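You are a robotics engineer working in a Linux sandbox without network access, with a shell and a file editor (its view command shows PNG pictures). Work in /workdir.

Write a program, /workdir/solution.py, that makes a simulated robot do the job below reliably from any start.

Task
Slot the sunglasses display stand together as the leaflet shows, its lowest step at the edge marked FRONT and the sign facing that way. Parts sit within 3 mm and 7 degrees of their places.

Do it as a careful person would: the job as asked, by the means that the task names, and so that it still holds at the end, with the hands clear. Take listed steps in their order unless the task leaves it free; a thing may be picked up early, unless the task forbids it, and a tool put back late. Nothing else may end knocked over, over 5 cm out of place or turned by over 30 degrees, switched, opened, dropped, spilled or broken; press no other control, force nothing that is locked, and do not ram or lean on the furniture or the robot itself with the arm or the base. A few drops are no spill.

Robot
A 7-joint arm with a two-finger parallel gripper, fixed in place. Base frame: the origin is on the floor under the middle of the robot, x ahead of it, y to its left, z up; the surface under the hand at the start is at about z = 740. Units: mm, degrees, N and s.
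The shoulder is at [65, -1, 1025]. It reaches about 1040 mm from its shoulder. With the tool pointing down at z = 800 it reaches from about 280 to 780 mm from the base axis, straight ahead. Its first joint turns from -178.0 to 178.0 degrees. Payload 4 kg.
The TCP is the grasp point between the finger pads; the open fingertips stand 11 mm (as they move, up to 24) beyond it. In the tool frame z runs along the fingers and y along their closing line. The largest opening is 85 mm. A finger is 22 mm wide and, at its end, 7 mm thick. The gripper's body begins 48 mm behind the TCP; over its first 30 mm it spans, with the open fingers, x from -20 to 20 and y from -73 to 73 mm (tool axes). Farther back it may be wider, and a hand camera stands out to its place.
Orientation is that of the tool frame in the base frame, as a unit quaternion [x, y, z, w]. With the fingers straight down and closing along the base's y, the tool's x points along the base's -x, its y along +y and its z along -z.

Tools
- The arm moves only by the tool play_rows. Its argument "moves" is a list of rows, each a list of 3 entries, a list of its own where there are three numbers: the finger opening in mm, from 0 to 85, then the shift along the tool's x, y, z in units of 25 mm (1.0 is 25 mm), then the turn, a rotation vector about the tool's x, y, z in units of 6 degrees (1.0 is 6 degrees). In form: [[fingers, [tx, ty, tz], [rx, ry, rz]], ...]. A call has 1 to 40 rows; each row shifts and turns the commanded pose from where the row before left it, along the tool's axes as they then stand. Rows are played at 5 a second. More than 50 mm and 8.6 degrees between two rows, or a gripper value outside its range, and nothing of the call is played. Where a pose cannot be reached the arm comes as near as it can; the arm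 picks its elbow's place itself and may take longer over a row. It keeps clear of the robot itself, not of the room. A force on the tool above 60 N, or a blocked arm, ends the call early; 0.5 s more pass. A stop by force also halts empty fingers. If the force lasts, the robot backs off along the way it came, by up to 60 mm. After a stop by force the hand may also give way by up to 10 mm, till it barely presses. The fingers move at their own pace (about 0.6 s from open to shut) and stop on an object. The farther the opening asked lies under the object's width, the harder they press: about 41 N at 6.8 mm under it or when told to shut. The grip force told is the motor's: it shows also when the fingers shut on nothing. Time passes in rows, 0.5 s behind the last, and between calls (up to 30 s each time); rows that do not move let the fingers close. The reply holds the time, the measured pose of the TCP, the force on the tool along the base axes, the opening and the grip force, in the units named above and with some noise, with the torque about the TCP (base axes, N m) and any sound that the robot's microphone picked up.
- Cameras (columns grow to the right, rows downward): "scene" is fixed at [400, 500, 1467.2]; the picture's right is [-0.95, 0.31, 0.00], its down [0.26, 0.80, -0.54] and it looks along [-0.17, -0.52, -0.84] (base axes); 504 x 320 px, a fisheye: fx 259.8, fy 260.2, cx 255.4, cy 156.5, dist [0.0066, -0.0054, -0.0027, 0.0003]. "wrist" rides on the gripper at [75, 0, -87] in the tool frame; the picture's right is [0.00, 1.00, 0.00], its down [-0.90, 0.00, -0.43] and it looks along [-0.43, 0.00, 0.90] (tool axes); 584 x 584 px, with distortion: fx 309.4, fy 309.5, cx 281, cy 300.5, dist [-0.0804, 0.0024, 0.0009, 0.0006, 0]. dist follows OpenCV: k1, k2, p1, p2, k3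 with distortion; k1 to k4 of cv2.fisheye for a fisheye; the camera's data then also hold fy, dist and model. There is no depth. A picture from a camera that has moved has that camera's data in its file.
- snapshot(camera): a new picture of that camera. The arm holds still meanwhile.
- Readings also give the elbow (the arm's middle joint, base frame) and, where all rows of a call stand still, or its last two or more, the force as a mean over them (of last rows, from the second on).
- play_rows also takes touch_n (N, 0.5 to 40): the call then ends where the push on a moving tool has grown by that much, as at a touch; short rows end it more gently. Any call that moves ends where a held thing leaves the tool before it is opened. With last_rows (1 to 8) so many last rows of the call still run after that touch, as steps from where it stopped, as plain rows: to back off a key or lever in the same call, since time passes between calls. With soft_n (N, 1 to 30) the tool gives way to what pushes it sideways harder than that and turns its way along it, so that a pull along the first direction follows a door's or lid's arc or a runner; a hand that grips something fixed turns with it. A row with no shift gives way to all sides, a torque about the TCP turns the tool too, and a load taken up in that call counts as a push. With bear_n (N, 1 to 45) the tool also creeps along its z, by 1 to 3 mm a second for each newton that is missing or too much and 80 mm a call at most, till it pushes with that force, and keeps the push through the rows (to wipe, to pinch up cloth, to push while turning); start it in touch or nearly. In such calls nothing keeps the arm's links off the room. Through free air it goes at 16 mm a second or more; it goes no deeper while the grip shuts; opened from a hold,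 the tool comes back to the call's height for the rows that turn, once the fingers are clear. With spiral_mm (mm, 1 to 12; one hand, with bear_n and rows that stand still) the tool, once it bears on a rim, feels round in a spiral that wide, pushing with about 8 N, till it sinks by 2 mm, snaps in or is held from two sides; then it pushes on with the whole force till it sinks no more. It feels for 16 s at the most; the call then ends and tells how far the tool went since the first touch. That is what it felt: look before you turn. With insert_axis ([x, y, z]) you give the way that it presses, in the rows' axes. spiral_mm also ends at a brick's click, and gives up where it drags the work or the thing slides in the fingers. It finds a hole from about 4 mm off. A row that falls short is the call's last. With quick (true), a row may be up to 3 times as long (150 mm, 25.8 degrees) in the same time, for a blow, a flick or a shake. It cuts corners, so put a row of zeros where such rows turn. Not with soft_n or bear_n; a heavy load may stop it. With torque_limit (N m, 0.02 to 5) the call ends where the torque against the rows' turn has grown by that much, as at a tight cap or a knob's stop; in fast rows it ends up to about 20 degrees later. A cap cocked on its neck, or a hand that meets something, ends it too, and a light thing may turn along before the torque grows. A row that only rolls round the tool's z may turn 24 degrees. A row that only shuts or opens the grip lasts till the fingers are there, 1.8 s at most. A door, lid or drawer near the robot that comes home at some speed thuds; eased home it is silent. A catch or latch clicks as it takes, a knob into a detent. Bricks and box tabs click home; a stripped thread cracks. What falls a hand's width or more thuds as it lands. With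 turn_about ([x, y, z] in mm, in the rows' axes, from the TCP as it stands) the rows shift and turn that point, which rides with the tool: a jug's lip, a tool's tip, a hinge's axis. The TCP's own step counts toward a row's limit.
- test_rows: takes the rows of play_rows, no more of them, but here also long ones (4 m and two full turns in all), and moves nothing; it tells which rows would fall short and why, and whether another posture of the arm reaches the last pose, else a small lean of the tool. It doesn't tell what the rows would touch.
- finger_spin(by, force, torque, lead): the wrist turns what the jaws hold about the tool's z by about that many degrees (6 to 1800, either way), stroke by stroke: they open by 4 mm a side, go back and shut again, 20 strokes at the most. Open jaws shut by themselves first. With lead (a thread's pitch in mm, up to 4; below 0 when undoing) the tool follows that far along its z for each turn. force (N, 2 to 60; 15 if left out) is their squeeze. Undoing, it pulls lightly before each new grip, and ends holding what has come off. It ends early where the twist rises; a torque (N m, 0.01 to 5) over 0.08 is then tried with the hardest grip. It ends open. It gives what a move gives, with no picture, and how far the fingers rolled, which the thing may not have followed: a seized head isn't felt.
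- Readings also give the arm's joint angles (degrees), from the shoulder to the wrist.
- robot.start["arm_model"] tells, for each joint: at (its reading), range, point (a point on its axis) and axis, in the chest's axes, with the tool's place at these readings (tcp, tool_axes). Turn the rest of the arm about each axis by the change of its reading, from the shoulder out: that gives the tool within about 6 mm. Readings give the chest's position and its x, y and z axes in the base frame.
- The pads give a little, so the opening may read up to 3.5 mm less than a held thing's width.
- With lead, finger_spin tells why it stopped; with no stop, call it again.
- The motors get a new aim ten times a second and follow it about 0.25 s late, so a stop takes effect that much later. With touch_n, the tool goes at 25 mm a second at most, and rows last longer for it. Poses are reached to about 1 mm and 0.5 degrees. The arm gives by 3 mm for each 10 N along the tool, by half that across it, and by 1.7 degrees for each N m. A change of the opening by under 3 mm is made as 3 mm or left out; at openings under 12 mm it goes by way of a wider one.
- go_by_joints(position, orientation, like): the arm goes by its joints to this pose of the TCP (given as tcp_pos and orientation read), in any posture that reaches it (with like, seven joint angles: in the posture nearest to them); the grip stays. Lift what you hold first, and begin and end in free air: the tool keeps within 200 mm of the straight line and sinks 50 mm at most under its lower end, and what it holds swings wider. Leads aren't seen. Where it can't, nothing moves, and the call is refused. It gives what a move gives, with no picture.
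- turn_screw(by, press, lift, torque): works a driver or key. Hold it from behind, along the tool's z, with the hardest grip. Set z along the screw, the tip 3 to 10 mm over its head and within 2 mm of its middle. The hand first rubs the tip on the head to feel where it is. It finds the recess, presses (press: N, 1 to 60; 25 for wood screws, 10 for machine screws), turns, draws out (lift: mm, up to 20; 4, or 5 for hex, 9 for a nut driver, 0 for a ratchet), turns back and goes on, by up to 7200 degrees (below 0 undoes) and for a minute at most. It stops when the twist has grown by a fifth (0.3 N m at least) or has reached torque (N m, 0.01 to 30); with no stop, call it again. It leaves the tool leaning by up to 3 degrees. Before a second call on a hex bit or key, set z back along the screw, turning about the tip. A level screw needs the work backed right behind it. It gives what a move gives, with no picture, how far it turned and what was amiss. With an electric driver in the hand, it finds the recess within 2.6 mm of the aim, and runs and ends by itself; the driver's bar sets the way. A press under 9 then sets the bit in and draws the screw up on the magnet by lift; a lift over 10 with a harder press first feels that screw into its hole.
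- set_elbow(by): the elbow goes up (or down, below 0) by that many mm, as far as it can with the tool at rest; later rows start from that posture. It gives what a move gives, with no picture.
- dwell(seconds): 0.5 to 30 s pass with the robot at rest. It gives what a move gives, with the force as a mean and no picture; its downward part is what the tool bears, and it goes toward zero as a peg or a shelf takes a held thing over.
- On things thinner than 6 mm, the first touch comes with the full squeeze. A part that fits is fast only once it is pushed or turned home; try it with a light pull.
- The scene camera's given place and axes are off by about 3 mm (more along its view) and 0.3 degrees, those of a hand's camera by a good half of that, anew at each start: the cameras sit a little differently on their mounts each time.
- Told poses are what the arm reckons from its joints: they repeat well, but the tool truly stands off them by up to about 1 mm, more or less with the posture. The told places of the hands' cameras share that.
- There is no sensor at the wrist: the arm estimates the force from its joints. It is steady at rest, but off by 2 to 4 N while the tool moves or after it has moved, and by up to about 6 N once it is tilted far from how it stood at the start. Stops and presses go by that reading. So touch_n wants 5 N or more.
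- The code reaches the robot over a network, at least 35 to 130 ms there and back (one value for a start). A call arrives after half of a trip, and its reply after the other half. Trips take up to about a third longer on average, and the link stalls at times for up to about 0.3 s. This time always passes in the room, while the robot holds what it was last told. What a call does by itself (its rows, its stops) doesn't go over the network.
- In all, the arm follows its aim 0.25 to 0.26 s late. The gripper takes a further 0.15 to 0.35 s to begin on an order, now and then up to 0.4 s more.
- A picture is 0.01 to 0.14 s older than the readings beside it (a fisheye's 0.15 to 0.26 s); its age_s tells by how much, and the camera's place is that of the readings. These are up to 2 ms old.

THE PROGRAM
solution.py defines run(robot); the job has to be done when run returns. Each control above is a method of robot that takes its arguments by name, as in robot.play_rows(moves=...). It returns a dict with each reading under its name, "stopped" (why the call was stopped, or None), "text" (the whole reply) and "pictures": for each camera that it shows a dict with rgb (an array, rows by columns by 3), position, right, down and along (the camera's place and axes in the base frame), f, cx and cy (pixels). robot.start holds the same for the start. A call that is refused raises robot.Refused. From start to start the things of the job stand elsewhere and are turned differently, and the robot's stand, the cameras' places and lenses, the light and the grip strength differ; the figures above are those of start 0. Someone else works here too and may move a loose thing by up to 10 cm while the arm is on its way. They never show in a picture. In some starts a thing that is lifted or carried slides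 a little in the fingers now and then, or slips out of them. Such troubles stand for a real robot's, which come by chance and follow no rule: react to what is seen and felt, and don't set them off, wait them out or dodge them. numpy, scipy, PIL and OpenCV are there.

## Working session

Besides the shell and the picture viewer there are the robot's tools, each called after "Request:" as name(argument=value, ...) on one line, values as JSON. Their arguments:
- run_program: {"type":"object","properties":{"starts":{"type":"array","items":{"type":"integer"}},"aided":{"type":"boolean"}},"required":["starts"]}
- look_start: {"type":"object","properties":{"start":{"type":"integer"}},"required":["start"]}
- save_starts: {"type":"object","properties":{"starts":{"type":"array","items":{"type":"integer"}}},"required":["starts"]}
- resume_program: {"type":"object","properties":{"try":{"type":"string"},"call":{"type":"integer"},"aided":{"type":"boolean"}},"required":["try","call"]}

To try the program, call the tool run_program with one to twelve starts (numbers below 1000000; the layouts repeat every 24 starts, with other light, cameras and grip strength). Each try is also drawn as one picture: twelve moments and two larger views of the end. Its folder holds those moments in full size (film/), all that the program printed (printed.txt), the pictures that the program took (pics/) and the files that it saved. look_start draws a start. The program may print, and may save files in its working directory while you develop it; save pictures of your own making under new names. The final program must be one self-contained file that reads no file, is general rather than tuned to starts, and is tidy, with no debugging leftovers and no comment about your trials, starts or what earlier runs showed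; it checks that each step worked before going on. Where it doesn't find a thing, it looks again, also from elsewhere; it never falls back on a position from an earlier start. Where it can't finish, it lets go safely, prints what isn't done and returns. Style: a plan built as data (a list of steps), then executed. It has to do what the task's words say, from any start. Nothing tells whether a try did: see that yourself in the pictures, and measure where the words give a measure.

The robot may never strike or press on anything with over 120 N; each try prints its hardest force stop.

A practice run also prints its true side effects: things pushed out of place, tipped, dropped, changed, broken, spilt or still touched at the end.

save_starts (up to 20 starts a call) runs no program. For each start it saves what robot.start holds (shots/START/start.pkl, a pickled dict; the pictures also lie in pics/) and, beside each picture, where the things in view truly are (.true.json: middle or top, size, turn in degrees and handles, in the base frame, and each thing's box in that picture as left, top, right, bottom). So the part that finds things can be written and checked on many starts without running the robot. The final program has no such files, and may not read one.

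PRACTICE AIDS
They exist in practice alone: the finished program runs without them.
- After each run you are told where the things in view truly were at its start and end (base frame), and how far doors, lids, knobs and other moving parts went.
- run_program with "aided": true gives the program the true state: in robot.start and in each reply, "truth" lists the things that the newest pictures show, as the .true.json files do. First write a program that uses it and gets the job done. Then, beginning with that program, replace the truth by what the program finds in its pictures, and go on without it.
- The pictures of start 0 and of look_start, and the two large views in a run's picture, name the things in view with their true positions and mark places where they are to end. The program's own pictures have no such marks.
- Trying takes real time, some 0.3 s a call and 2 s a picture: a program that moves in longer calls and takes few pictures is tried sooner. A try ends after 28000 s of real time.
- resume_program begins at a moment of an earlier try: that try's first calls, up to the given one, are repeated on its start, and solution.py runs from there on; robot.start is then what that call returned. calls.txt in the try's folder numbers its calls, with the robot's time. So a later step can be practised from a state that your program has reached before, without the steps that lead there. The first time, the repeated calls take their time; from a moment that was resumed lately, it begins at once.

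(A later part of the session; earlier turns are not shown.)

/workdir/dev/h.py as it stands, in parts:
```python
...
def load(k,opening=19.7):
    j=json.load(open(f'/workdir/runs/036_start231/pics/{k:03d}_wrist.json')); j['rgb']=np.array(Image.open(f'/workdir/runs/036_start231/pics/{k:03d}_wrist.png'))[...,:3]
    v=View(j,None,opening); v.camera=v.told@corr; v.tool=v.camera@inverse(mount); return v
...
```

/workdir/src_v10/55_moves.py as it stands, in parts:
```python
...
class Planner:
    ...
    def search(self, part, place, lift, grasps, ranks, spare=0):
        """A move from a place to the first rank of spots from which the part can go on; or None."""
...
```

View /workdir/runs/049_start285/film.png

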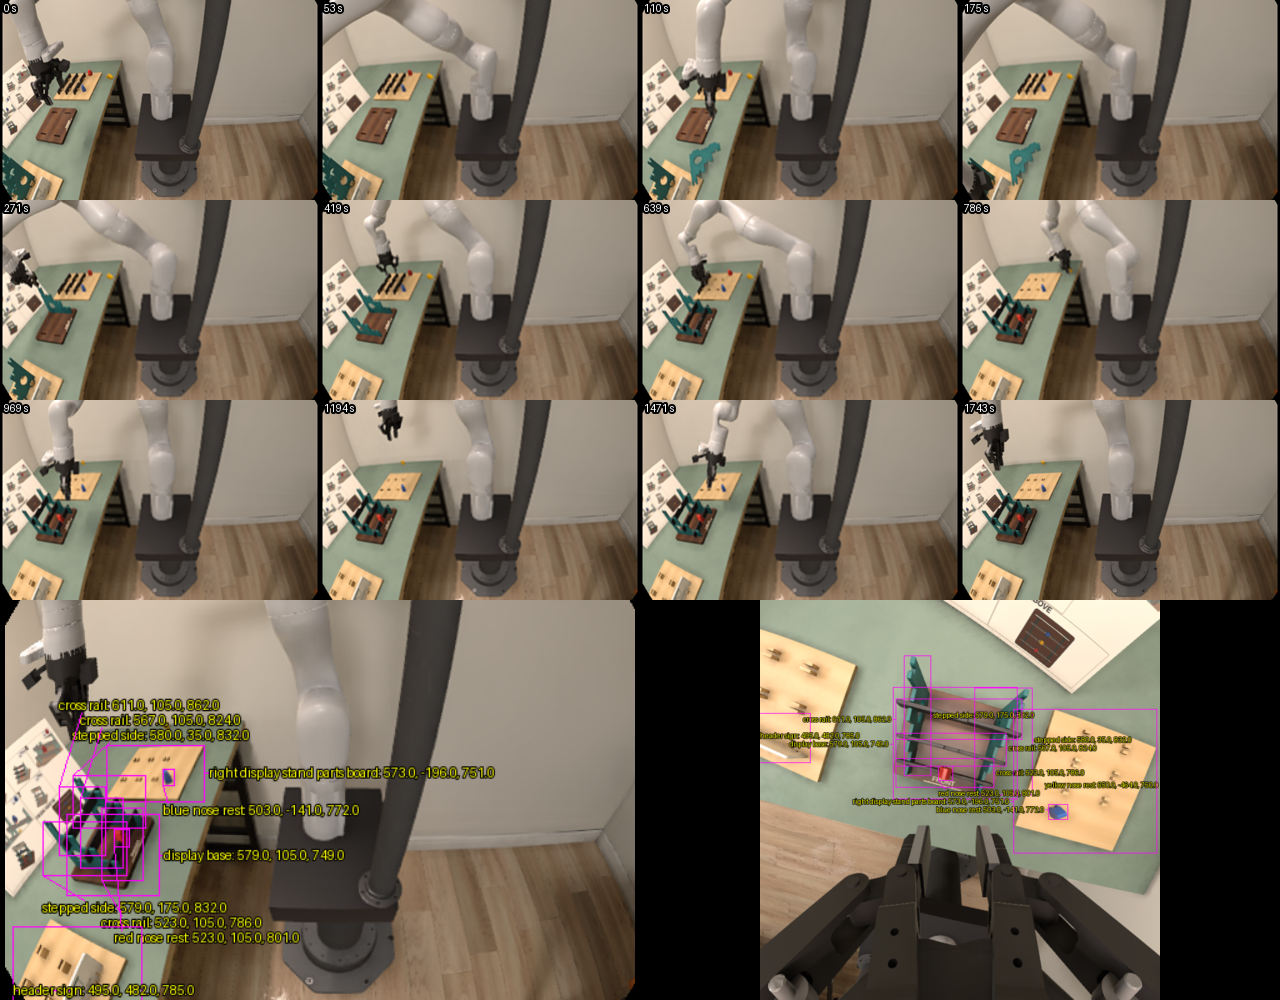

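View /workdir/runs/049_start290/film.png

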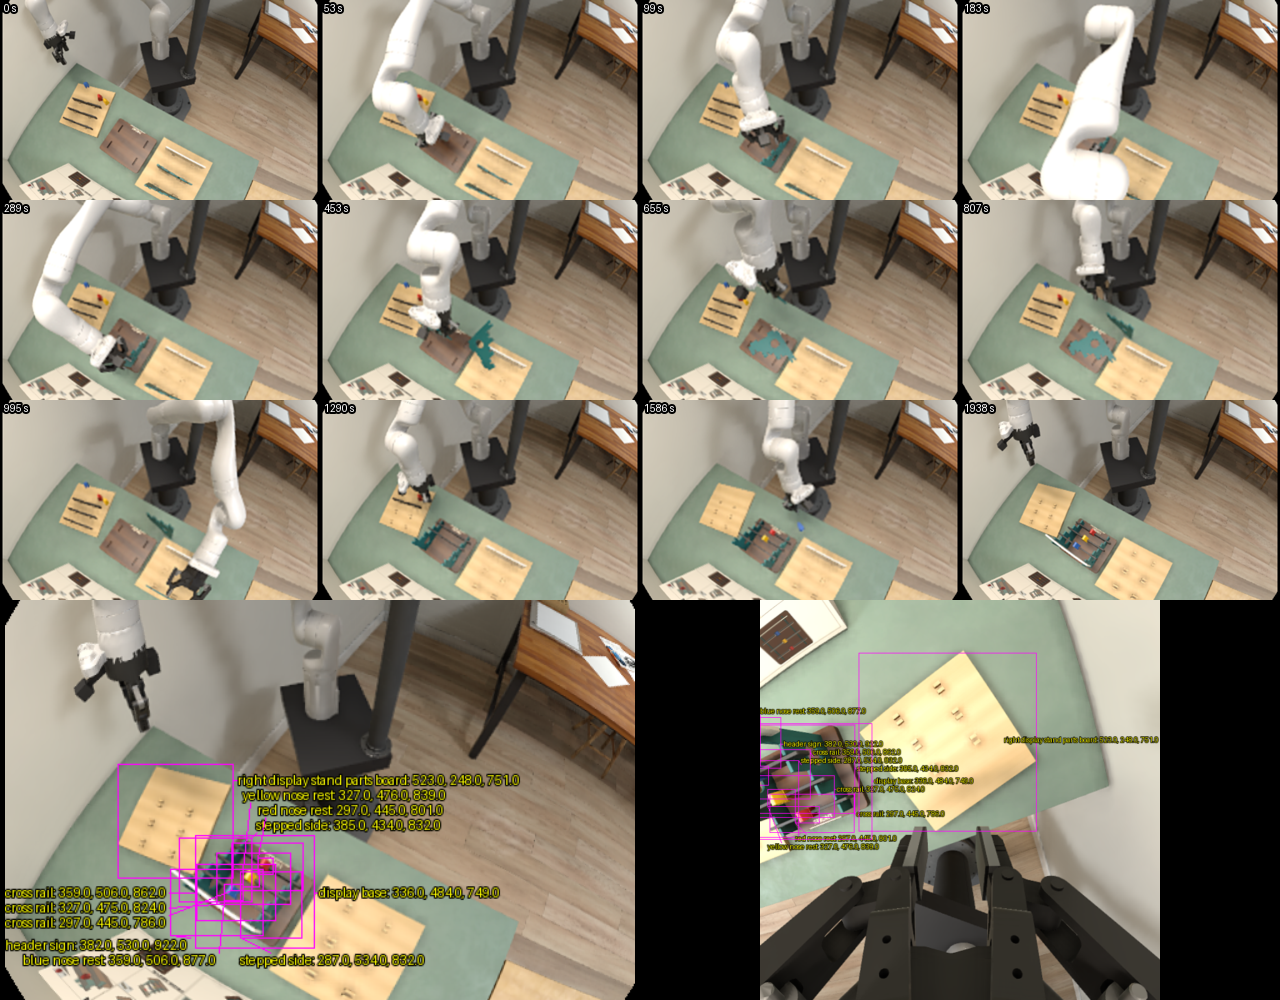

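```bash
cd /workdir; cat src/55_moves.py; cat src/50_scene.py
```

```text
# ---------------------------------------------------------------- choosing grasps and spots

APPROACH = 60.0
LIFT = 32.0
HOVER = 20.0
LEANS = (-46.0, 72.0)
Transfer = collections.namedtuple("Transfer", "grasp lift spot tip", defaults=[pose()])


class Spot:
    """A place for a part, tied to the things that will carry it, and how deep the part enters.

    On a rough spot the part is only let down, to lie as it may.
    """

    def __init__(self, ties, entry=0.0, cost=0.0, step=None):
        self.ties, self.entry, self.cost, self.step = ties, entry, cost, step
        self.rough = False

    @property
    def place(self):
        first, *more = [thing.place @ tie for thing, tie in self.ties]
        return between(first, more[0], 0.5) if more else first

    @property
    def rise(self):
        return (self.entry + HOVER) * Z


def leans_of(tools):
    """The hand's lean toward the camera's side, and its lean along the fingers' closing line."""
    x, y, z = np.moveaxis(tools[..., 2, :3], -1, 0)
    return np.degrees(np.arctan2(x, -z)), np.degrees(np.arcsin(np.clip(y, -1, 1)))


class Planner:
    """Finds how to bring a part into the stand: at once, or by way of spots where it is regrasped."""

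    def __init__(self, scene):
        self.scene = scene
        self.random = np.random.default_rng(0)
        self.shunned = []

    # ---- spots

    def stand_spots(self, step):
        scene = self.scene
        ties = [(part, inverse(part.step.place) @ step.place)
                for part in map(scene.built.get, step.onto)] or [(scene.base, step.place)]
        return [Spot([(thing, tie @ turn) for thing, tie in ties], step.kind.entry, step=step)
                for turn in step.kind.turns]

    def blockers(self, step):
        """The loose parts that are in the way where the step's part goes in."""
        spot = self.stand_spots(step)[0]
        way = [(step.kind.shape, shifted(spot.place, share * spot.rise)) for share in (0, 0.5, 1)]
        return [part for part in self.scene.loose if clearance(part.shape, part.place, way, 4) < 3]

    def table_spots(self, part, stances):
        """Free spots on the table for a part in the given stances, each with its cost.

        A side, for which the table has little room, may also lie on the base.
        """
        scene, shape = self.scene, part.shape
        table = scene.fixtures["table"]

        def cost(point):
            reach = np.linalg.norm((point - scene.model.shoulder)[:2])
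            return (abs(reach - 470) + 0.3 * np.linalg.norm(point - part.middle)
                    + 2 * max(90 - scene.inset(point), 0)) / 40

        on_base = itertools.product((0, 48), (-24, 24), [BASE_TOP])
        grounds = [(scene.base, apply(scene.base.place, point)) for point in on_base if shape is SIDE]
        grid = list(itertools.product(np.arange(-520, 500, 40), np.arange(-180, 200, 30), [0]))
        others = scene.others(part, table)
        grounds += [(table, point) for point in sorted(apply(scene.table_frame, grid), key=cost)
                    if scene.inset(point) > 38 and clearance(REST, pose(point), others, 29) > 28]
        spots, used = [], []
        for ground, point in grounds:
            if len(used) < 10 and all(np.linalg.norm(point - other) > 45 for other in used):
                others = scene.others(part, table, ground)
                places = [(flat(*point, yaw_of(scene.table_frame[:, 0]) + yaw) @ turned, extra)
                          for yaw in range(0, 360, 30) for turned, extra in stances]
                free = [Spot([(ground, inverse(ground.place) @ place)], cost=cost(point) + extra)
                        for place, extra in places if shape is REST
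                        or scene.inset(apply(place, shape.corners)).min() > 20
                        and clearance(shape, place, others, 7, 5) > 6]
                spots += free
                used += [point] * bool(free)
        return spots

    def rough_spots(self, part, place):
        """Spots just over the table for a part in the attitude of the given place."""
        spots = self.table_spots(part, [(shifted(stance(part.shape, turn_of(place)), 12 * Z), 0)])
        for spot in spots:
            spot.rough = True
        return spots

    def holder_spots(self, part, on_end):
        """Spots in free holders for a plate, upright or on one end; a side may use the base's slots."""
        scene = self.scene
        loose = [(other.shape, other.place) for other in scene.loose if other is not part]
        ends = [stance(part.shape, way * 90 * Y) for way in (-1, 1)]
        spots = [Spot([(scene.base, step.place @ turn)], step.kind.entry)
                 for step in PLAN if step.kind is part.kind is SIDE_KIND and step.name not in scene.built
                 for turn in (pose(), HALF_TURN)]
        for board, holder in scene.holders():
            if holder in SIDE_HOLDERS or part.shape is not SIDE:
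                poses = itertools.product((-holder.x, holder.x), ends) if on_end else [(0, pose())]
                spots += [Spot([(board, flat(x, holder.y, BOARD_TOP, yaw) @ turned)], holder.height)
                          for x, turned in poses for yaw in (0, 180)]
        return [spot for spot in spots if clearance(part.shape, spot.place, loose, 9) > 8]

    def ranks(self, part, step):
        """What gives the spots for a part, from those in the stand to those farthest from that."""
        shape = part.shape
        if shape is REST:
            standing = [(stance(REST, tilt * axis), abs(tilt) / 2)
                        for tilt in (-14, -7, 7, 14) for axis in (X, Y)] + [(pose(), 0)]
            lying = [(turned @ turn, 0) for turned in REST_STANCES[1:] for turn in part.kind.turns]
            ranks = [lambda: self.table_spots(part, standing)]
        else:
            lying = [(stance(shape, way * 90 * X), 0) for way in (-1, 1)]
            ranks = [functools.partial(self.holder_spots, part, on_end)
                     for on_end in ((False,) if shape is SIDE else (False, True))]
        ranks = [lambda: self.stand_spots(step), *ranks, lambda: self.table_spots(part, lying)]
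        return [functools.cache(rank) for rank in ranks]

    # ---- grasps

    def way_out(self, part, place):
        """The shift that lifts a part off its place: straight up, unless something is in that way."""
        # What a standing plate seems to reach into is the slot that holds it.
        others = [other for other in self.scene.others(part)
                  if not part.stands or clearance(part.shape, place, [other], 0) > -1]

        def worth(shift):
            length = np.linalg.norm(shift)
            on_the_way = min(clearance(part.shape, shifted(place, shift * way / length), others, -1.5)
                             for way in np.geomspace(3, length, 8))
            return on_the_way + clearance(part.shape, shifted(place, shift), others, 2) / 2 - length / 100

        return max([LIFT * Z] + [LIFT * Z + aside * heading(yaw) for aside in (22, 110)
                                 for yaw in range(0, 360, 30)], key=worth)

    def strains(self, tools, lift, spare):
        """How awkward it is to grip or let go at each tool pose; infinite where it can't be done."""
        model, (lean, tilt) = self.scene.model, leans_of(tools)
        strains = np.full(lean.shape, np.inf)
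        able = (lean > LEANS[0] + spare) & (lean < LEANS[1] - spare) & (np.abs(tilt) < 50 - spare)
        tools = tools[able]
        raised = tools.copy()
        raised[:, :3, 3] += lift
        joints = np.array([model.joints(t) for t in (tools, raised, tools @ pose(-APPROACH * Z))])
        ease = model.ease(joints).min(0)
        lowest = (tools[:, 2, :3] @ np.vstack(HAND_BULK).T).min(1) + tools[:, 2, 3]
        from_wall = -apply(inverse(self.scene.fixtures["wall"].place), model.wrist(tools))[:, 0]
        strain = ((lean[able] - 3) ** 2 / 200 + tilt[able] ** 2 / 60 + np.maximum(15 - ease, 0) / 2
                  + np.maximum(45 - joints[..., 5].min(0), 0) / 3 + np.maximum(115 - from_wall, 0) / 8)
        for tool in self.shunned:
            strain += 8 * np.exp(-(way_length(tools, tool) / 70) ** 2)
        strains[able] = np.where((ease > 4 + spare) & (lowest > TABLE_Z + 4), strain, np.inf)
        return strains

    def station_room(self, part, place, grasp, lift):
        """The room for the open hand to come to a part at a place, and to lift it from there."""
        scene, tool = self.scene, place @ grasp.hand
        if scene.room(tool, grasp.opening, 2, part) < TIGHT_ROOM:
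            return 0.0
        room = 7.0
        for back in (8, 22, 40, APPROACH):
            room = scene.room(tool @ pose(-back * Z), grasp.opening, room, part)
        room = scene.room(shifted(tool, lift / 2), grasp.width, room, part)
        return scene.room(shifted(tool, lift), grasp.width, room, part, inverse(grasp.hand))

    def best_pair(self, part, grasps, costs, room_here, spots, useful, spare=0):
        """The grasp and the spot that go together best, or None."""
        if not (spots and grasps):
            return None
        places = np.array([spot.place for spot in spots])
        tools = places[:, None] @ np.array([grasp.hand for grasp in grasps])
        costs = (self.strains(tools, spots[0].rise, spare) + costs
                 + [[spot.cost + self.random.random()] for spot in spots])
        if spots[0].step:
            # The camera sees most of the stand from the side of its middle.
            costs += tools[..., :3, 0] @ self.scene.base.place[:3, 0] * spots[0].step.place[0, 3] / 15
        best, least, checks, futile = None, np.inf, collections.Counter(), set()
        for k, g in zip(*np.unravel_index(np.argsort(costs, axis=None), costs.shape)):
            if costs[k, g] >= least or checks.total() > (60 if best else 500) or len(futile) > 30:
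                break
            if k in futile or checks[g] > 30 or room_here(grasps[g]) < TIGHT_ROOM:
                continue
            checks[g] += 1
            room = min(room_here(grasps[g]), self.station_room(part, places[k], grasps[g], spots[k].rise))
            if room > TIGHT_ROOM and costs[k, g] + 3 * (7 - room) < least:
                if useful(spots[k]):
                    best, least = (grasps[g], spots[k]), costs[k, g] + 3 * (7 - room)
                else:
                    futile.add(k)
        return best

    def rough_grasps(self, part):
        """Grasps near the part's own, with level fingers, which only serve to move it somewhere else."""
        tools = part.place @ part.kind.hands
        lean, tilt = leans_of(tools)
        variations = list(itertools.product((0, -15, 15, 30), (0, -9, 9), (0, -4, 4), (0, 4)))
        for k in np.flatnonzero((np.abs(lean) < 3) & (np.abs(tilt) < 50)):
            grasp = part.kind.grasps[k]
            reach = pose(fingertip(grasp.width) * Z)
            tip = flat(*(tools[k] @ reach)[:3, 3], yaw_of(np.cross(Z, tools[k, :3, 1])))
            for angle, along, aside, sink in variations:
                tool = tip @ hand_pose((along, aside, -sink), 0, angle) @ inverse(reach)
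                yield grasp._replace(hand=inverse(part.place) @ tool, grazes=True,
                                     cost=grasp.cost - sink + abs(aside) + abs(along) / 2)

    def search(self, part, place, lift, grasps, ranks, spare=0):
        """A move from a place to the first rank of spots from which the part can go on; or None."""
        strains = self.strains(place @ np.reshape([grasp.hand for grasp in grasps], (-1, 4, 4)), lift, spare)
        able = np.flatnonzero(strains < np.inf)
        grasps, rooms = [grasps[k] for k in able], {}
        costs = strains[able] + [grasp.cost for grasp in grasps] + self.random.random(len(able)) / 2

        def room_here(grasp):
            if id(grasp) not in rooms:
                rooms[id(grasp)] = self.station_room(part, place, grasp, lift)
            return rooms[id(grasp)]

        for k, rank in enumerate(ranks):
            useful = functools.cache(
                lambda spot: not k or self.search(part, spot.place, LIFT * Z, part.kind.grasps, ranks[:k], 3))
            if pair := self.best_pair(part, grasps, costs, room_here, rank(), useful, spare):
                return Transfer(pair[0], lift, pair[1])
        return None

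    def transfer(self, part, step):
        """The next move for a part, or None."""
        place, grasps = part.place, part.kind.grasps
        lift = self.way_out(part, part.leaned(0) if part.stands else place)
        ranks = self.ranks(part, step) if part.kind is step.kind else []
        if transfer := self.search(part, place, lift, grasps, ranks):
            return transfer
        faces = [grasp for grasp in grasps if grasp.width == 2 * HALF]
        for angle in (3, 6) if part.stands and faces else ():
            # A plate has play in its holder, so the fingers may tip it toward the arm to reach it.
            tipped = part.leaned(angle * np.sign((self.scene.model.shoulder - part.middle) @ place[:3, 1]))
            if transfer := self.search(part, tipped, LIFT * Z, faces, ranks):
                return transfer._replace(tip=inverse(place) @ tipped)
        return self.search(part, place, lift, grasps + list(self.rough_grasps(part)),
                           [lambda: self.rough_spots(part, place)])

    def refuge(self, part, tool, roughly):
        """A spot outside the stand for the part as it is held, or None."""
        grasp = part.grasp._replace(hand=inverse(part.hold))
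        upright = hand_pose(tool[:3, 3], 0)
        ranks = [] if roughly else self.ranks(part, None)[1:]
        ranks += [functools.partial(self.rough_spots, part, hand @ part.hold) for hand in (tool, upright)]
        for rank in ranks:
            if pair := self.best_pair(part, [grasp], 0, lambda _: 7, rank(), lambda _: True):
                return pair[1]
        return None
# ---------------------------------------------------------------- the scene and ways through it

WAY_ROOM = 15.0
TIGHT_ROOM = 1.0
FOREARM_RADIUS = 62.0
TABLE = Shape([], [box((-1500, 1500), (-1500, 1500), (-300, 0))])
WALL = Shape([], [box((0, 300), (-1500, 1500), (-300, 1500))])
COLUMN = Shape([], [box((-75, 75), (-75, 75), (-300, 90))])
TOPS = {BASE: BASE_TOP, RAIL_BOARD: BOARD_TOP, SIDE_BOARD: BOARD_TOP}


class Thing:
    """Something in the scene. A part has a kind; in the hand it has a grasp and a hold, which is
    its pose in the tool's frame; in the stand it has the step that put it there."""

    def __init__(self, shape, place, kind=None):
        self.shape, self.place, self.kind = shape, place, kind
        self.grasp = self.hold = self.step = None
        self.measured, self.setbacks = False, 0

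    @property
    def middle(self):
        return apply(self.place, self.shape.middle)

    @property
    def upright(self):
        return self.place[2, 2] > 0.99

    @property
    def on_end(self):
        return self.shape is not REST and abs(self.place[2, 0]) > 0.95

    @property
    def stands(self):
        """Whether this is a plate that stands on one of its edges, as in a slot."""
        return self.shape is not REST and abs(self.place[2, 1]) < 0.2

    def leaned(self, angle):
        """The place of a standing plate that leans about its foot by this angle, toward its y."""
        normal, lowest = self.place[:3, 1], apply(self.place, self.shape.corners)[:, 2].min()
        foot = pose(self.middle + (normal[2] * normal - Z) * (self.middle[2] - lowest - 5))
        turn = (angle + np.degrees(np.arcsin(normal[2]))) * np.cross(Z, normal)
        return foot @ pose(turn=turn) @ inverse(foot) @ self.place


class Scene:
    """What is known of the things around the arm.

    Ghosts are places where a plate may be while it is being looked for; the hand keeps clear of them.
    """

    def __init__(self, model):
        self.model = model
        self.fixtures = {"table": Thing(TABLE, flat(0, 0, TABLE_Z)),
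                         "column": Thing(COLUMN, pose(model.shoulder))}
        self.loose, self.built, self.load, self.ghosts = [], {}, None, []
        self.table_frame = self.table_extent = None
        self.random = np.random.default_rng(0)

    @property
    def base(self):
        return self.fixtures["base"]

    @property
    def stand(self):
        return [self.base] + list(self.built.values())

    @property
    def held(self):
        """The part in the hand and its hold, or nothing."""
        return (self.load, self.load.hold) if self.load else ()

    @property
    def things(self):
        return [*self.fixtures.values(), *self.loose, *self.built.values()]

    def others(self, *without):
        return [(thing.shape, thing.place) for thing in self.things if thing not in without]

    def missing(self, kind):
        """How many parts of a kind the plan needs beyond those that are known."""
        known = sum(thing.kind is kind for thing in self.things)
        return sum(step.kind is kind for step in PLAN) - known

    def holders(self):
        """Each holder on the boards that are known, with its board."""
        boards = (("side board", SIGN_HOLDERS + SIDE_HOLDERS), ("rail board", RAIL_HOLDERS))
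        return [(self.fixtures[name], holder) for name, holders in boards
                if name in self.fixtures for holder in holders]

    def inset(self, points):
        """How far points lie inside the table's edges."""
        local = apply(inverse(self.table_frame), points)[..., :2]
        return np.minimum(local - self.table_extent[0], self.table_extent[1] - local).min(-1)

    def levels(self, point):
        """The heights on which a thing at about this point may rest."""
        levels = [TABLE_Z]
        for thing in [thing for thing in self.fixtures.values() if thing.shape in TOPS]:
            beyond = (np.abs(apply(inverse(thing.place), point)) - thing.shape.high)[:2].max()
            if beyond < -25:
                return [TABLE_Z + TOPS[thing.shape]]
            levels += [TABLE_Z + TOPS[thing.shape]] * int(beyond < 15)
        return levels

    def free_seats(self):
        """The places for rests that are still empty on the rails in the stand."""
        return [self.base.place @ step.place for step in PLAN
                if step.kind in REST_KINDS and step.name not in self.built and step.onto[0] in self.built]

    def is_home(self, step, place):
        """Whether a part at this place sits where the step wants it."""
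        for turn in step.kind.turns:
            home, shape = self.base.place @ step.place @ turn, step.kind.shape
            distance, angle = gap(place @ pose(shape.middle), home @ pose(shape.middle))
            farthest = np.linalg.norm(apply(place, shape.corners) - apply(home, shape.corners), axis=1).max()
            if distance < 3 and angle < 6 and farthest < 6:
                return True
        return False

    def hand_room(self, tool, opening, limit, part=None, hold=None):
        """The room around the hand, and around the part if it is held."""
        others = self.others(part) + self.ghosts
        limit = clearance(hand_hull(round(opening)), tool, others, limit, TIGHT_ROOM / 2)
        if hold is not None and limit > 0:
            limit = clearance(part.shape, tool @ hold, others, limit, TIGHT_ROOM / 2)
        return limit

    def forearm_room(self, tool, joints, limit, part=None):
        forearm = self.model.forearm(tool, joints)
        for shape, place in self.others(part):
            if shape is not COLUMN and limit > 0:
                local = apply(inverse(place), forearm)
                limit = shape.nearness(local, limit + FOREARM_RADIUS) - FOREARM_RADIUS
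        return limit

    def room(self, tool, opening, limit, part=None, hold=None):
        """The room around hand, held part and forearm; -1 out of reach."""
        joints = self.model.joints(tool)
        if self.model.ease(joints) < 0:
            return -1.0
        return self.forearm_room(tool, joints, self.hand_room(tool, opening, limit, part, hold), part)

    def waypoints(self, ends):
        points = []
        for end in ends:
            inward = -heading(self.model.bearing(self.model.wrist(end)))
            upright = hand_pose(end[:3, 3], yaw_of(np.cross(Z, end[:3, 1])))
            points += [end @ pose(-back * Z) for back in (50, 120)]
            for tool in [end, upright] if gap(end, upright)[1] > 10 else [end]:
                points += [shifted(tool, rise * Z + pull * inward) for rise, pull in
                           itertools.product((0, 45, 100, 170, 250), (-80, 0, 90, 190)) if rise or pull]
        for bearing in np.linspace(*[self.model.bearing(end[:3, 3]) for end in ends], 3):
            middle = self.model.shoulder + 400 * heading(bearing) + 50 * Z
            points += [hand_pose(middle, bearing + turn) for turn in (-70, 0, 70)]
        return points

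    def bow(self, ends, height):
        """Waypoints on the way by the joints from one end to the other, raised by about so many degrees."""
        first, last = self.model.joints(np.array(ends))
        shares = np.linspace(0, 1, 16)[1:-1, None]
        rises = 2 * np.sqrt(shares * (1 - shares)) * height * np.array((0, -1, 0, -0.8, 0, 0.8, 0))
        return [self.model.tool(joints) for joints in first + shares * (last - first) + rises]

    def scattered(self, ends):
        """Waypoints at random above and around the ends."""
        steps = self.random.normal(0, 1, (60, 2, 3)) * self.random.random((60, 1, 1))
        return [shifted(end, 110 * np.r_[shift[:2], abs(shift[2])]) @ pose(turn=25 * turn)
                for end in ends for shift, turn in steps]

    def path(self, start, goal, opening):
        """A clear path for the hand and what it holds, or None."""
        ends = [start, goal]
        usual, bows = self.waypoints(ends), [self.bow(ends, height) for height in (14, 22, 32)]
        for waypoints in (usual, *bows, usual + bows[1] + self.scattered(ends)):
            if path := self.shortest(ends + waypoints, opening):
                return path
        return None

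    def shortest(self, nodes, opening):
        """The shortest clear path from the first node to the second, or None.

        A held part is kept over the table if it can be. Only legs that would be used are checked.
        """
        load = self.held
        ends = [(end[:3, 3], self.room(end, opening, WAY_ROOM, *load)) for end in nodes[:2]]

        def clear(tool):
            needs = [max(room - 1.5, 0.1) + max(np.linalg.norm(tool[:3, 3] - point) / 5 - 7, 0)
                     for point, room in ends]
            need = min(WAY_ROOM, *needs)
            return self.room(tool, opening, need + 0.5, *load) >= need

        @functools.cache
        def node_clear(k):
            return k < 2 or clear(nodes[k])

        @functools.cache
        def leg_clear(i, j):
            count = int(way_length(nodes[i], nodes[j]) / 16) + 2
            tools = np.array([between(nodes[i], nodes[j], k / count) for k in range(count + 1)])
            joints = self.model.joints(tools)
            if self.model.ease(joints[1:-1]).min() < 0 or np.abs(np.diff(joints, axis=0)).max() > 22:
                return False
            return all(clear(tools[k]) for k in sorted(range(1, count), key=lambda k: -(k & -k)))

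        tolls = [30 + (4 * max(110 - self.inset(apply(node @ load[1], load[0].shape.middle)), 0)
                       if load else 0) for node in nodes]
        lengths = way_length(np.array(nodes), np.array(nodes)[:, None]) + np.add.outer(tolls, tolls)
        for _ in range(1500):
            _, toward = dijkstra(lengths, indices=1, return_predecessors=True)
            if toward[0] < 0:
                break
            order = [0]
            while order[-1] != 1:
                order.append(toward[order[-1]])
            legs = zip(order, order[1:])
            if blocked := [k for k in order if not node_clear(k)]:
                lengths[blocked] = lengths[:, blocked] = 0
            elif leg := next((leg for leg in legs if not leg_clear(*sorted(leg))), None):
                lengths[leg] = lengths[leg[::-1]] = 0
            else:
                return [nodes[k] for k in order[1:]]
        return None

    def viewpoints(self, target, distance, aside, start, opening):
        """Hand poses from which the camera sees the target past the fingers, the nearest first."""
        ahead = apply(MOUNT, distance * unit((aside, -0.3, 1)))
        bearing = self.model.bearing(target) + self.random.uniform(-12, 12)
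        sway = self.random.uniform(-5, 5)
        tools = [(hand_pose(target, bearing + turn, lean + sway) @ pose(-ahead),
                  abs(turn) + 4 * abs(lean - 15))
                 for turn in range(-120, 121, 30) for lean in (15, 0, 30, 45)]
        for tool, _ in sorted(tools, key=lambda item: 2 * item[1] + way_length(start, item[0])):
            joints = self.model.joints(tool)
            if self.model.ease(joints) > 4 and joints[1] > 4 and self.room(tool, opening, 21) > 20:
                yield tool
```

```bash
cd /workdir; ls runs/049_start285; ls runs/049_start285/pics | wc -l; head -5 runs/049_start285/calls.txt | cut -c1-220; grep -n "left the tool" runs/049_start285/calls.txt | cut -c1-300; cat src/40_arm.py
```

```text
calls.txt
film
film.png
pics
printed.txt
solution.py
328
1 1.3 s play_rows
2 2.7 s play_rows
3 10.6 s go_by_joints
4 10.7 s snapshot
5 13.3 s play_rows
# ---------------------------------------------------------------- the arm

TOUCH = 6.0
SWIVEL = 22.0
# With the wrist bent less than this, rows let the elbow drift, so the arm goes by its joints.
STRAIGHT_WRIST = 45.0
JOINT_STRIDE = np.array((8, 8, 8, 8, 18, 18, 18))


class Kinematics:
    """The arm with its elbow straight above the line from shoulder to wrist."""

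    def __init__(self, start):
        model = start["arm_model"]
        points = np.array(model["point"]) + start["chest position"]
        self.shoulder = np.r_[points[0, :2], points[1, 2]]
        self.upper = np.linalg.norm(points[3] - self.shoulder)
        self.fore = np.linalg.norm(points[5] - points[3])
        self.hand = np.linalg.norm(np.array(model["tcp"]) - model["point"][5])
        ranges = np.array(model["range"], float) + np.outer((6, 1, 0, 0, 31, 0, 21), (1, -1))
        self.lowest, self.highest = ranges.T
        self.lowest[[1, 3, 5]] = -6, 8, 20

    def bearing(self, point):
        return yaw_of(point[:2] - self.shoulder[:2])

    def wrist(self, tools):
        return tools[..., :3, 3] - self.hand * tools[..., :3, 2]

    def joints(self, tools):
        """Joint angles for one tool pose or an array of them."""
        x, y, z = np.moveaxis(self.wrist(tools) - self.shoulder, -1, 0)
        excess = x * x + y * y + z * z - self.upper ** 2 - self.fore ** 2
        bend = np.arccos(np.clip(excess / (2 * self.upper * self.fore), -1, 1))
        rise = np.arctan2(self.fore * np.sin(bend), self.upper + self.fore * np.cos(bend))
        swing, pitch = np.arctan2(y, x), np.arctan2(np.hypot(x, y), z) - rise
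        c, s, up, out = np.cos(swing), np.sin(swing), np.cos(pitch + bend), np.sin(pitch + bend)
        forearm = np.array([[up * c, up * s, -out], [-s, c, 0 * c], [out * c, out * s, up]])
        left = np.einsum("ij...,...jk->ik...", forearm, tools[..., :3, :3])
        roll, spin = np.arctan2(left[1, 2], left[0, 2]), np.arctan2(-left[2, 1], left[2, 0])
        tilt = np.arccos(np.clip(left[2, 2], -1, 1))
        return np.degrees(np.array([swing, pitch, 0 * c, bend, -roll, tilt, -spin]).T)

    def tool(self, joints):
        """The tool's pose at any joint angles."""
        swing, pitch, swivel, bend, roll, tilt, spin = joints
        upper = flat(*self.shoulder, swing) @ pose(turn=pitch * Y) @ pose(self.upper * Z, -swivel * Z)
        fore = upper @ pose(turn=bend * Y) @ pose(self.fore * Z, -roll * Z)
        return fore @ pose(turn=tilt * Y) @ pose(self.hand * Z, (180 - spin) * Z)

    def stretches(self, start, goal):
        """Cuts a straight way into stretches; gives the end of each, and whether it is to go by joints."""
        distance, angle = gap(start, goal)
        count = int(way_length(start, goal) / 6) + 1
        tools = np.array([between(start, goal, k / count) for k in range(count + 1)])
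        joints = self.joints(tools)
        strides = (np.abs(np.diff(joints, axis=0)) / JOINT_STRIDE).max(1)
        for by_joints, steps in itertools.groupby(range(count), lambda k: joints[k + 1, 5] < STRAIGHT_WRIST):
            steps = np.array(list(steps))
            sums = np.cumsum(np.maximum(by_joints * strides[steps], max(distance / 300, angle / 35) / count))
            for total in np.linspace(0, sums[-1], int(sums[-1]) + 2)[1:]:
                yield tools[steps[np.abs(sums - total).argmin()] + 1], by_joints

    def ease(self, joints):
        """How many degrees the joints keep from their ends, and elbow and wrist from straight."""
        return np.minimum(joints - self.lowest, self.highest - joints).min(-1)

    def forearm(self, tool, joints):
        """Points along the forearm."""
        elbow = apply(flat(*self.shoulder, joints[0]) @ pose(turn=(0, joints[1], 0)), Z * self.upper)
        return np.linspace(elbow, self.wrist(tool), 8)


class Arm:
    """Moves the hand and keeps track of its pose, its aim and its opening."""

    def __init__(self, robot):
        self.robot = robot
        self.model = Kinematics(robot.start)
        self.correction = np.eye(4)
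        self.order, self.stuck = 85.0, False
        self.note(robot.start)
        self.aim = self.tool

    def note(self, reply):
        self.reading = reply
        self.tool = pose_of(Rotation.from_quat(reply["orientation"]).as_matrix(), reply["tcp_pos"])
        self.joints, self.opening = np.array(reply["joint angles"]), reply["grip_width"]
        return reply["stopped"]

    def play(self, poses, **options):
        """Plays one row to each pose; gives the reason for a stop, or None."""
        for first in range(0, len(poses), 40):
            batch = [self.aim] + poses[first:first + 40]
            steps = [inverse(a) @ b for a, b in zip(batch, batch[1:])]
            rows = [[float(self.order), (s[:3, 3] / 25).tolist(), (turn_of(s) / 6).tolist()]
                    for s in steps]
            stopped = self.note(self.robot.play_rows(moves=rows, **options))
            self.aim = batch[-1]
            if stopped and "row's line" in stopped:
                self.aim = min((between(a, b, k) for a, b in zip(batch, batch[1:])
                                for k in np.linspace(0, 1, 11)), key=lambda p: gap(p, self.tool)[0])
            elif stopped or options.keys() & {"bear_n", "soft_n"}:
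                self.aim = self.tool
            if stopped:
                return stopped
        return None

    def glide(self, goal, step, **options):
        distance, angle = gap(self.aim, goal)
        count = int(max(distance / step, angle / 7)) + 1
        return self.play([between(self.aim, goal, (k + 1) / count) for k in range(count)], **options)

    def reach(self, goal, step=30.0):
        """A straight move through free air; tells whether it arrived."""
        for _ in range(2):
            stopped = self.glide(goal, step)
            if stopped and "robot's body" not in stopped:
                raise Trouble(f"a move was {stopped}")
            distance, angle = gap(self.tool, goal)
            self.stuck = distance > 2 or angle > 1.2
            self.aim = between(self.aim, self.tool, 1 if self.stuck else 0.15)
            if not self.stuck:
                return True
        return False

    def move(self, goal, step=30.0):
        if not self.reach(goal, step):
            raise Trouble("the hand did not get to its place")

    def settle(self, goal):
        """Goes to a goal close by, and corrects what is left of the distance."""
        for _ in range(4):
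            if gap(goal, self.tool)[0] > 0.3:
                self.play([shifted(self.aim, goal[:3, 3] - self.tool[:3, 3])])

    def cramped(self, goal):
        """Whether the arm is stuck, or its wrist turned over or too near an end for the way to the goal."""
        roll, tilt, spin = self.joints[4:]
        twisted = tilt < 0 or max(abs(roll), abs(spin)) > 171
        beyond = self.model.ease(self.model.joints(self.tool)) < -2
        return self.stuck or (twisted or beyond) and way_length(self.aim, goal) > 40

    def follow(self, path):
        """Goes along a path in short stretches with the elbow up; tells whether it got to the end."""
        for goal in path:
            for end, by_joints in self.model.stretches(self.aim, goal):
                if self.cramped(path[-1]):
                    return False
                if not (by_joints and way_length(self.aim, path[-1]) > 15 and self.swing(end)):
                    self.reach(end)
                for _ in range(2):
                    if abs(self.joints[2]) > SWIVEL:
                        self.note(self.robot.set_elbow(by=150))
        return not self.stuck

    def feel(self, goal, step=2.0, force=TOUCH):
        """Goes slowly toward the goal; tells whether something was touched."""
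        stopped = self.glide(goal, step=step, touch_n=force)
        if stopped and "force" not in stopped:
            raise Trouble(f"a move was {stopped}")
        return bool(stopped)

    def holds(self, width):
        """Whether the fingers are shut on something of this width."""
        if self.order == 0 and self.reading["finger_force"] < 8:
            self.grip(0)
        return self.order == 0 and abs(self.opening - width) < 3.5

    def grip(self, opening):
        self.order = opening
        self.play([self.aim])

    def rest(self, seconds):
        self.note(self.robot.dwell(seconds=seconds))

    def swing(self, goal, joints=None):
        """Goes by the joints, into the given posture or that with the elbow up; tells whether it did."""
        joints = self.model.joints(goal) if joints is None else joints
        try:
            stopped = self.note(self.robot.go_by_joints(
                position=goal[:3, 3].tolist(), like=joints.tolist(),
                orientation=Rotation.from_matrix(goal[:3, :3]).as_quat().tolist()))
        except self.robot.Refused:
            return False
        arrived = gap(goal, self.tool)[0] < 3
        self.aim, self.stuck = goal if arrived else self.tool, False
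        if stopped:
            raise Trouble(f"a move was {stopped}")
        return arrived

    def look(self):
        view = View(self.robot.snapshot(camera="wrist")["pictures"]["wrist"], self.tool, self.opening)
        view.camera = view.told @ self.correction
        return view
```

```bash
cd /workdir; awk '$2>770 && $2<880' runs/049_start285/calls.txt | tr '\n' ';' | cut -c1-3500; echo; ls runs/049_start285/pics | tr '\n' ' ' | cut -c1-1800; ls runs/049_start285/film
```

```text
553 771.6 s play_rows;554 772.8 s play_rows;555 774.6 s play_rows;556 775.8 s play_rows;557 775.9 s snapshot;558 776.8 s play_rows;559 778.1 s play_rows;560 778.9 s play_rows;561 779.7 s play_rows;562 780.4 s play_rows;563 781.2 s play_rows;564 782.7 s play_rows;565 783.9 s play_rows;566 784.8 s play_rows;567 785.8 s play_rows;568 787.3 s dwell;569 789.1 s play_rows;570 790.2 s play_rows;571 791.6 s go_by_joints;572 793.0 s go_by_joints;573 794.5 s go_by_joints;574 794.6 s snapshot;575 796.3 s go_by_joints;576 797.8 s go_by_joints;577 799.4 s go_by_joints;578 801.0 s go_by_joints;579 802.5 s go_by_joints;580 804.1 s go_by_joints;581 805.7 s go_by_joints;582 807.3 s go_by_joints;583 808.0 s play_rows;584 808.1 s snapshot;585 810.1 s play_rows;586 810.9 s play_rows;587 812.2 s go_by_joints;588 813.6 s go_by_joints;589 815.1 s go_by_joints;590 816.6 s go_by_joints;591 818.2 s go_by_joints;592 819.8 s go_by_joints;593 819.8 s snapshot;594 820.7 s play_rows;595 823.4 s play_rows;596 824.6 s play_rows;597 826.4 s play_rows;598 827.9 s go_by_joints;599 829.5 s go_by_joints;600 831.0 s go_by_joints;601 832.6 s go_by_joints;602 834.3 s go_by_joints;603 835.6 s go_by_joints;604 837.2 s go_by_joints;605 838.7 s go_by_joints;606 839.9 s play_rows;607 841.3 s play_rows;608 842.4 s play_rows;609 843.2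 s play_rows;610 845.0 s play_rows;611 846.7 s play_rows;612 848.4 s play_rows;613 849.9 s play_rows;614 850.8 s set_elbow;615 851.7 s set_elbow;616 853.3 s play_rows;617 854.6 s set_elbow;618 856.4 s set_elbow;619 856.4 s snapshot;620 858.1 s play_rows;621 859.6 s play_rows;622 859.7 s snapshot;623 861.5 s play_rows;624 863.3 s play_rows;625 864.2 s set_elbow;626 865.0 s set_elbow;627 865.1 s snapshot;628 872.8 s play_rows;629 873.7 s set_elbow;630 874.6 s set_elbow;631 876.5 s go_by_joints;632 878.1 s go_by_joints;633 879.6 s go_by_joints;

000_scene.json 000_scene.png 000_wrist.json 000_wrist.png 005_wrist.json 005_wrist.png 008_wrist.json 008_wrist.png 012_wrist.json 012_wrist.png 014_wrist.json 014_wrist.png 018_wrist.json 018_wrist.png 023_wrist.json 023_wrist.png 029_wrist.json 029_wrist.png 041_wrist.json 041_wrist.png 049_wrist.json 049_wrist.png 058_wrist.json 058_wrist.png 059_wrist.json 059_wrist.png 062_wrist.json 062_wrist.png 063_wrist.json 063_wrist.png 075_wrist.json 075_wrist.png 079_wrist.json 079_wrist.png 083_wrist.json 083_wrist.png 095_wrist.json 095_wrist.png 1007_wrist.json 1007_wrist.png 1019_wrist.json 1019_wrist.png 1021_wrist.json 1021_wrist.png 1026_wrist.json 1026_wrist.png 1035_wrist.json 1035_wrist.png 1052_wrist.json 1052_wrist.png 1061_wrist.json 1061_wrist.png 1074_wrist.json 1074_wrist.png 1077_wrist.json 1077_wrist.png 1082_wrist.json 1082_wrist.png 1087_wrist.json 1087_wrist.png 1090_wrist.json 1090_wrist.png 1101_wrist.json 1101_wrist.png 1107_wrist.json 1107_wrist.png 110_wrist.json 110_wrist.png 1118_wrist.json 1118_wrist.png 1121_wrist.json 1121_wrist.png 1124_wrist.json 1124_wrist.png 1135_wrist.json 1135_wrist.png 1155_wrist.json 1155_wrist.png 1165_wrist.json 1165_wrist.png 1175_wrist.json 1175_wrist.png 1188_wrist.json 1188_wrist.png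 1191_wrist.json 1191_wrist.png 1194_wrist.json 1194_wrist.png 1199_wrist.json 1199_wrist.png 1201_wrist.json 1201_wrist.png 1212_wrist.json 1212_wrist.png 1222_wrist.json 1222_wrist.png 1233_wrist.json 1233_wrist.png 1236_wrist.json 1236_wrist.png 1239_wrist.json 1239_wrist.png 1243_wrist.json 1243_wrist.png 1245_wrist.json 1245_wrist.png 1256_wrist.json 1256_wrist.png 1267_wrist.json 1267_wrist.png 1276_wrist.json 1276_wrist.png 131_wrist.json 131_wrist.png 139_wrist.json 139_wrist.png 147_wrist.json 147_wrist.png 165_wrist.json 16
00_0s.png
01_53s.png
02_110s.png
03_175s.png
04_271s.png
05_419s.png
06_639s.png
07_786s.png
08_969s.png
09_1194s.png
10_1471s.png
11_1743s.png
```

```bash
cd /workdir; cat > dev/sheet2.py <<'EOF'
import sys, json, glob, re, numpy as np
from PIL import Image, ImageDraw
run=sys.argv[1]; lo,hi=int(sys.argv[2]),int(sys.argv[3]); size=int(sys.argv[4]) if len(sys.argv)>4 else 390
fs=sorted((int(re.search(r'(\d+)_wrist',f).group(1)),f) for f in glob.glob(f'/workdir/runs/{run}/pics/*_wrist.png'))
fs=[(k,f) for k,f in fs if lo<=k<=hi]
cols=min(len(fs),1560//size); rows=-(-len(fs)//cols)
im=Image.new('RGB',(cols*size,rows*size))
for i,(k,f) in enumerate(fs):
    p=Image.open(f).convert('RGB').resize((size,size)); j=json.load(open(f[:-3]+'json'))
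    ImageDraw.Draw(p).text((3,3),f"{k} {np.round(j['position'])}",fill=(255,0,0)); im.paste(p,(i%cols*size,i//cols*size)); print(k,np.round(j['position']),np.round(j['along'],2))
im.save('/workdir/dev/a.png')
EOF
python3 dev/sheet2.py 049_start285 575 680
```

```text
575 [ 428. -256.  932.] [-0.07  0.25 -0.96]
592 [ 308. -250.  925.] [ 0.01  0.01 -1.  ]
602 [ 481. -308.  901.] [-0.57  0.18 -0.8 ]
608 [ 498. -338.  860.] [-0.6 -0.  -0.8]
626 [ 380. -286.  933.] [-0.23 -0.05 -0.97]
636 [ 456. -351.  931.] [-0.07  0.41 -0.91]
645 [ 230. -336.  821.] [ 0.94  0.02 -0.35]
672 [ 494.  380. 1172.] [-0.08 -0.06 -1.  ]
675 [ 543.  101. 1177.] [-0.16 -0.01 -0.99]
680 [ 482. -220. 1173.] [-0.13 -0.03 -0.99]
```

View /workdir/dev/a.png

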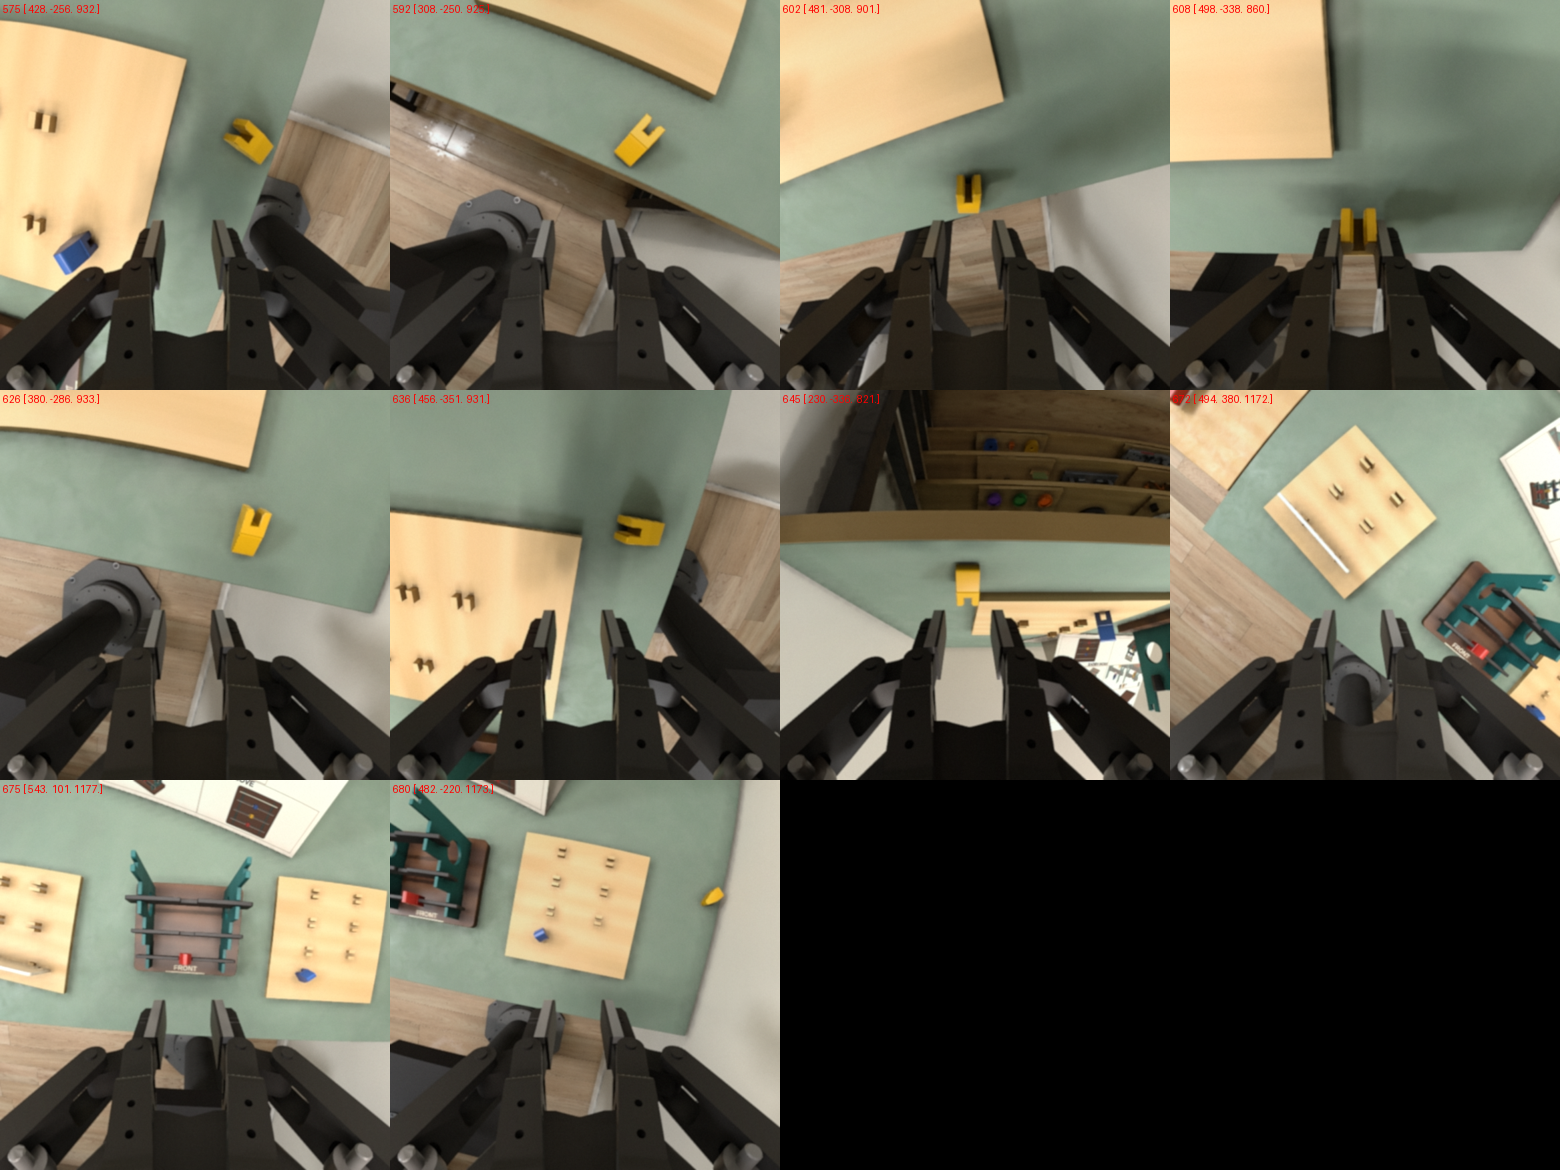

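```bash
cd /workdir; cat > solution.py <<'EOF'
def run(robot):
    print(robot.start["text"][:900])
EOF
```

```text
(no output)
```

Request:
resume_program(try="049_start285", call=606)

```text
start 285: the program ran to its end; ended at 840 s after 0 calls; force stops 0; side effects: display rest yellow is still touched; picture: runs/050_start285/film.png
truly, at the start (base frame, mm): stepped side middle [578.0, 469.0, 838.0], turned 171.0 degrees; stepped side middle [657.0, 456.0, 838.0], turned 171.0 degrees; cross rail middle [553.0, -196.0, 767.0], turned -90.0 degrees; red nose rest middle [519.0, -294.0, 772.0], turned 76.0 degrees; cross rail middle [611.0, -196.0, 767.0], turned -90.0 degrees; yellow nose rest middle [378.0, -273.0, 750.0], turned 162.0 degrees; cross rail middle [669.0, -196.0, 767.0], turned -90.0 degrees; blue nose rest middle [503.0, -141.0, 772.0], turned -143.0 degrees; header sign middle [495.0, 483.0, 785.0], turned -99.0 degrees; display base middle [579.0, 105.0, 749.0], turned -90.0 degrees; left display stand parts board middle [574.0, 470.0, 757.0], turned -99.0 degrees
truly, at the end (base frame, mm): stepped side middle [580.0, 35.0, 832.0], turned -90.0 degrees; stepped side middle [579.0, 175.0, 832.0], turned -90.0 degrees; cross rail middle [523.0, 105.0, 786.0], turned 90.0 degrees; red nose rest middle [523.0, 105.0, 801.0], turned -90.0 degrees; cross rail middle [567.0, 105.0, 824.0], turned 90.0 degrees; yellow nose rest middle [469.0, -367.0, 859.0], turned 54.0 degrees; cross rail middle [611.0, 105.0, 862.0], turned -90.0 degrees; blue nose rest middle [503.0, -141.0, 772.0], turned -143.0 degrees; header sign middle [495.0, 482.0, 785.0], turned -99.0 degrees; right display stand parts board middle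 [573.0, -196.0, 751.0], turned -90.0 degrees
clock: 839.9
tcp_pos: [476.1, -356.3, 873.7]
orientation: [-0.383, 0.877, -0.179, -0.228]
force: [-1.6, -0.6, -0.7]
ft_torque: [0.07, 0.12, 0.04]
grip_width: 20.0
finger_force: 39.7
joint angles: [-17.7, 44.0, 8.3, 84.8, 33.0, 59.0, -128.2]
elbow: [338.0, -94.0, 1327.0]
joints allow a turn about the tool's z of: [120.0, -320.0]
chest position: [-0.1, -0.0, 1024.9]
chest axes: [[1.0, 0.0001, 0.0], [-0.0001, 1.0, 0.0], [0.0, 0.0, 1.0]]
```

```bash
cd /workdir; cp final_v10.py solution.py
```

```text
(no output)
```

```bash
cd /workdir; python3 dev/sheet2.py 049_start285 49 200 312 | tr '\n' ';' | cut -c1-900
```

```text
49 [ 676.  385. 1057.] [-0.  0. -1.];58 [ 646.  204. 1053.] [ 0.   -0.01 -1.  ];59 [ 646.  205. 1052.] [ 0.   -0.01 -1.  ];62 [ 646.   65. 1052.] [-0.   -0.01 -1.  ];63 [ 646.   65. 1052.] [-0.   -0.01 -1.  ];75 [ 586.  363. 1172.] [ 0.04 -0.11 -0.99];79 [ 609.   70. 1178.] [ 0.06 -0.2  -0.98];83 [ 472. -226. 1173.] [-0.1  -0.03 -0.99];95 [ 375.  343. 1017.] [-0.15 -0.08 -0.99];110 [369. 179. 998.] [-0.01  0.11 -0.99];131 [ 321.  474. 1005.] [ 0.27  0.15 -0.95];139 [ 442.  550. 1051.] [-0.16 -0.04 -0.99];147 [407. 429. 900.] [ 0.35 -0.54 -0.77];165 [624. 100. 992.] [-0.    0.7  -0.72];166 [624. 100. 992.] [-0.    0.7  -0.72];168 [623. -39. 992.] [-0.    0.7  -0.72];181 [624. -38. 991.] [ 0.01  0.7  -0.72];199 [ 540.  383. 1176.] [-0.05 -0.16 -0.99];
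```

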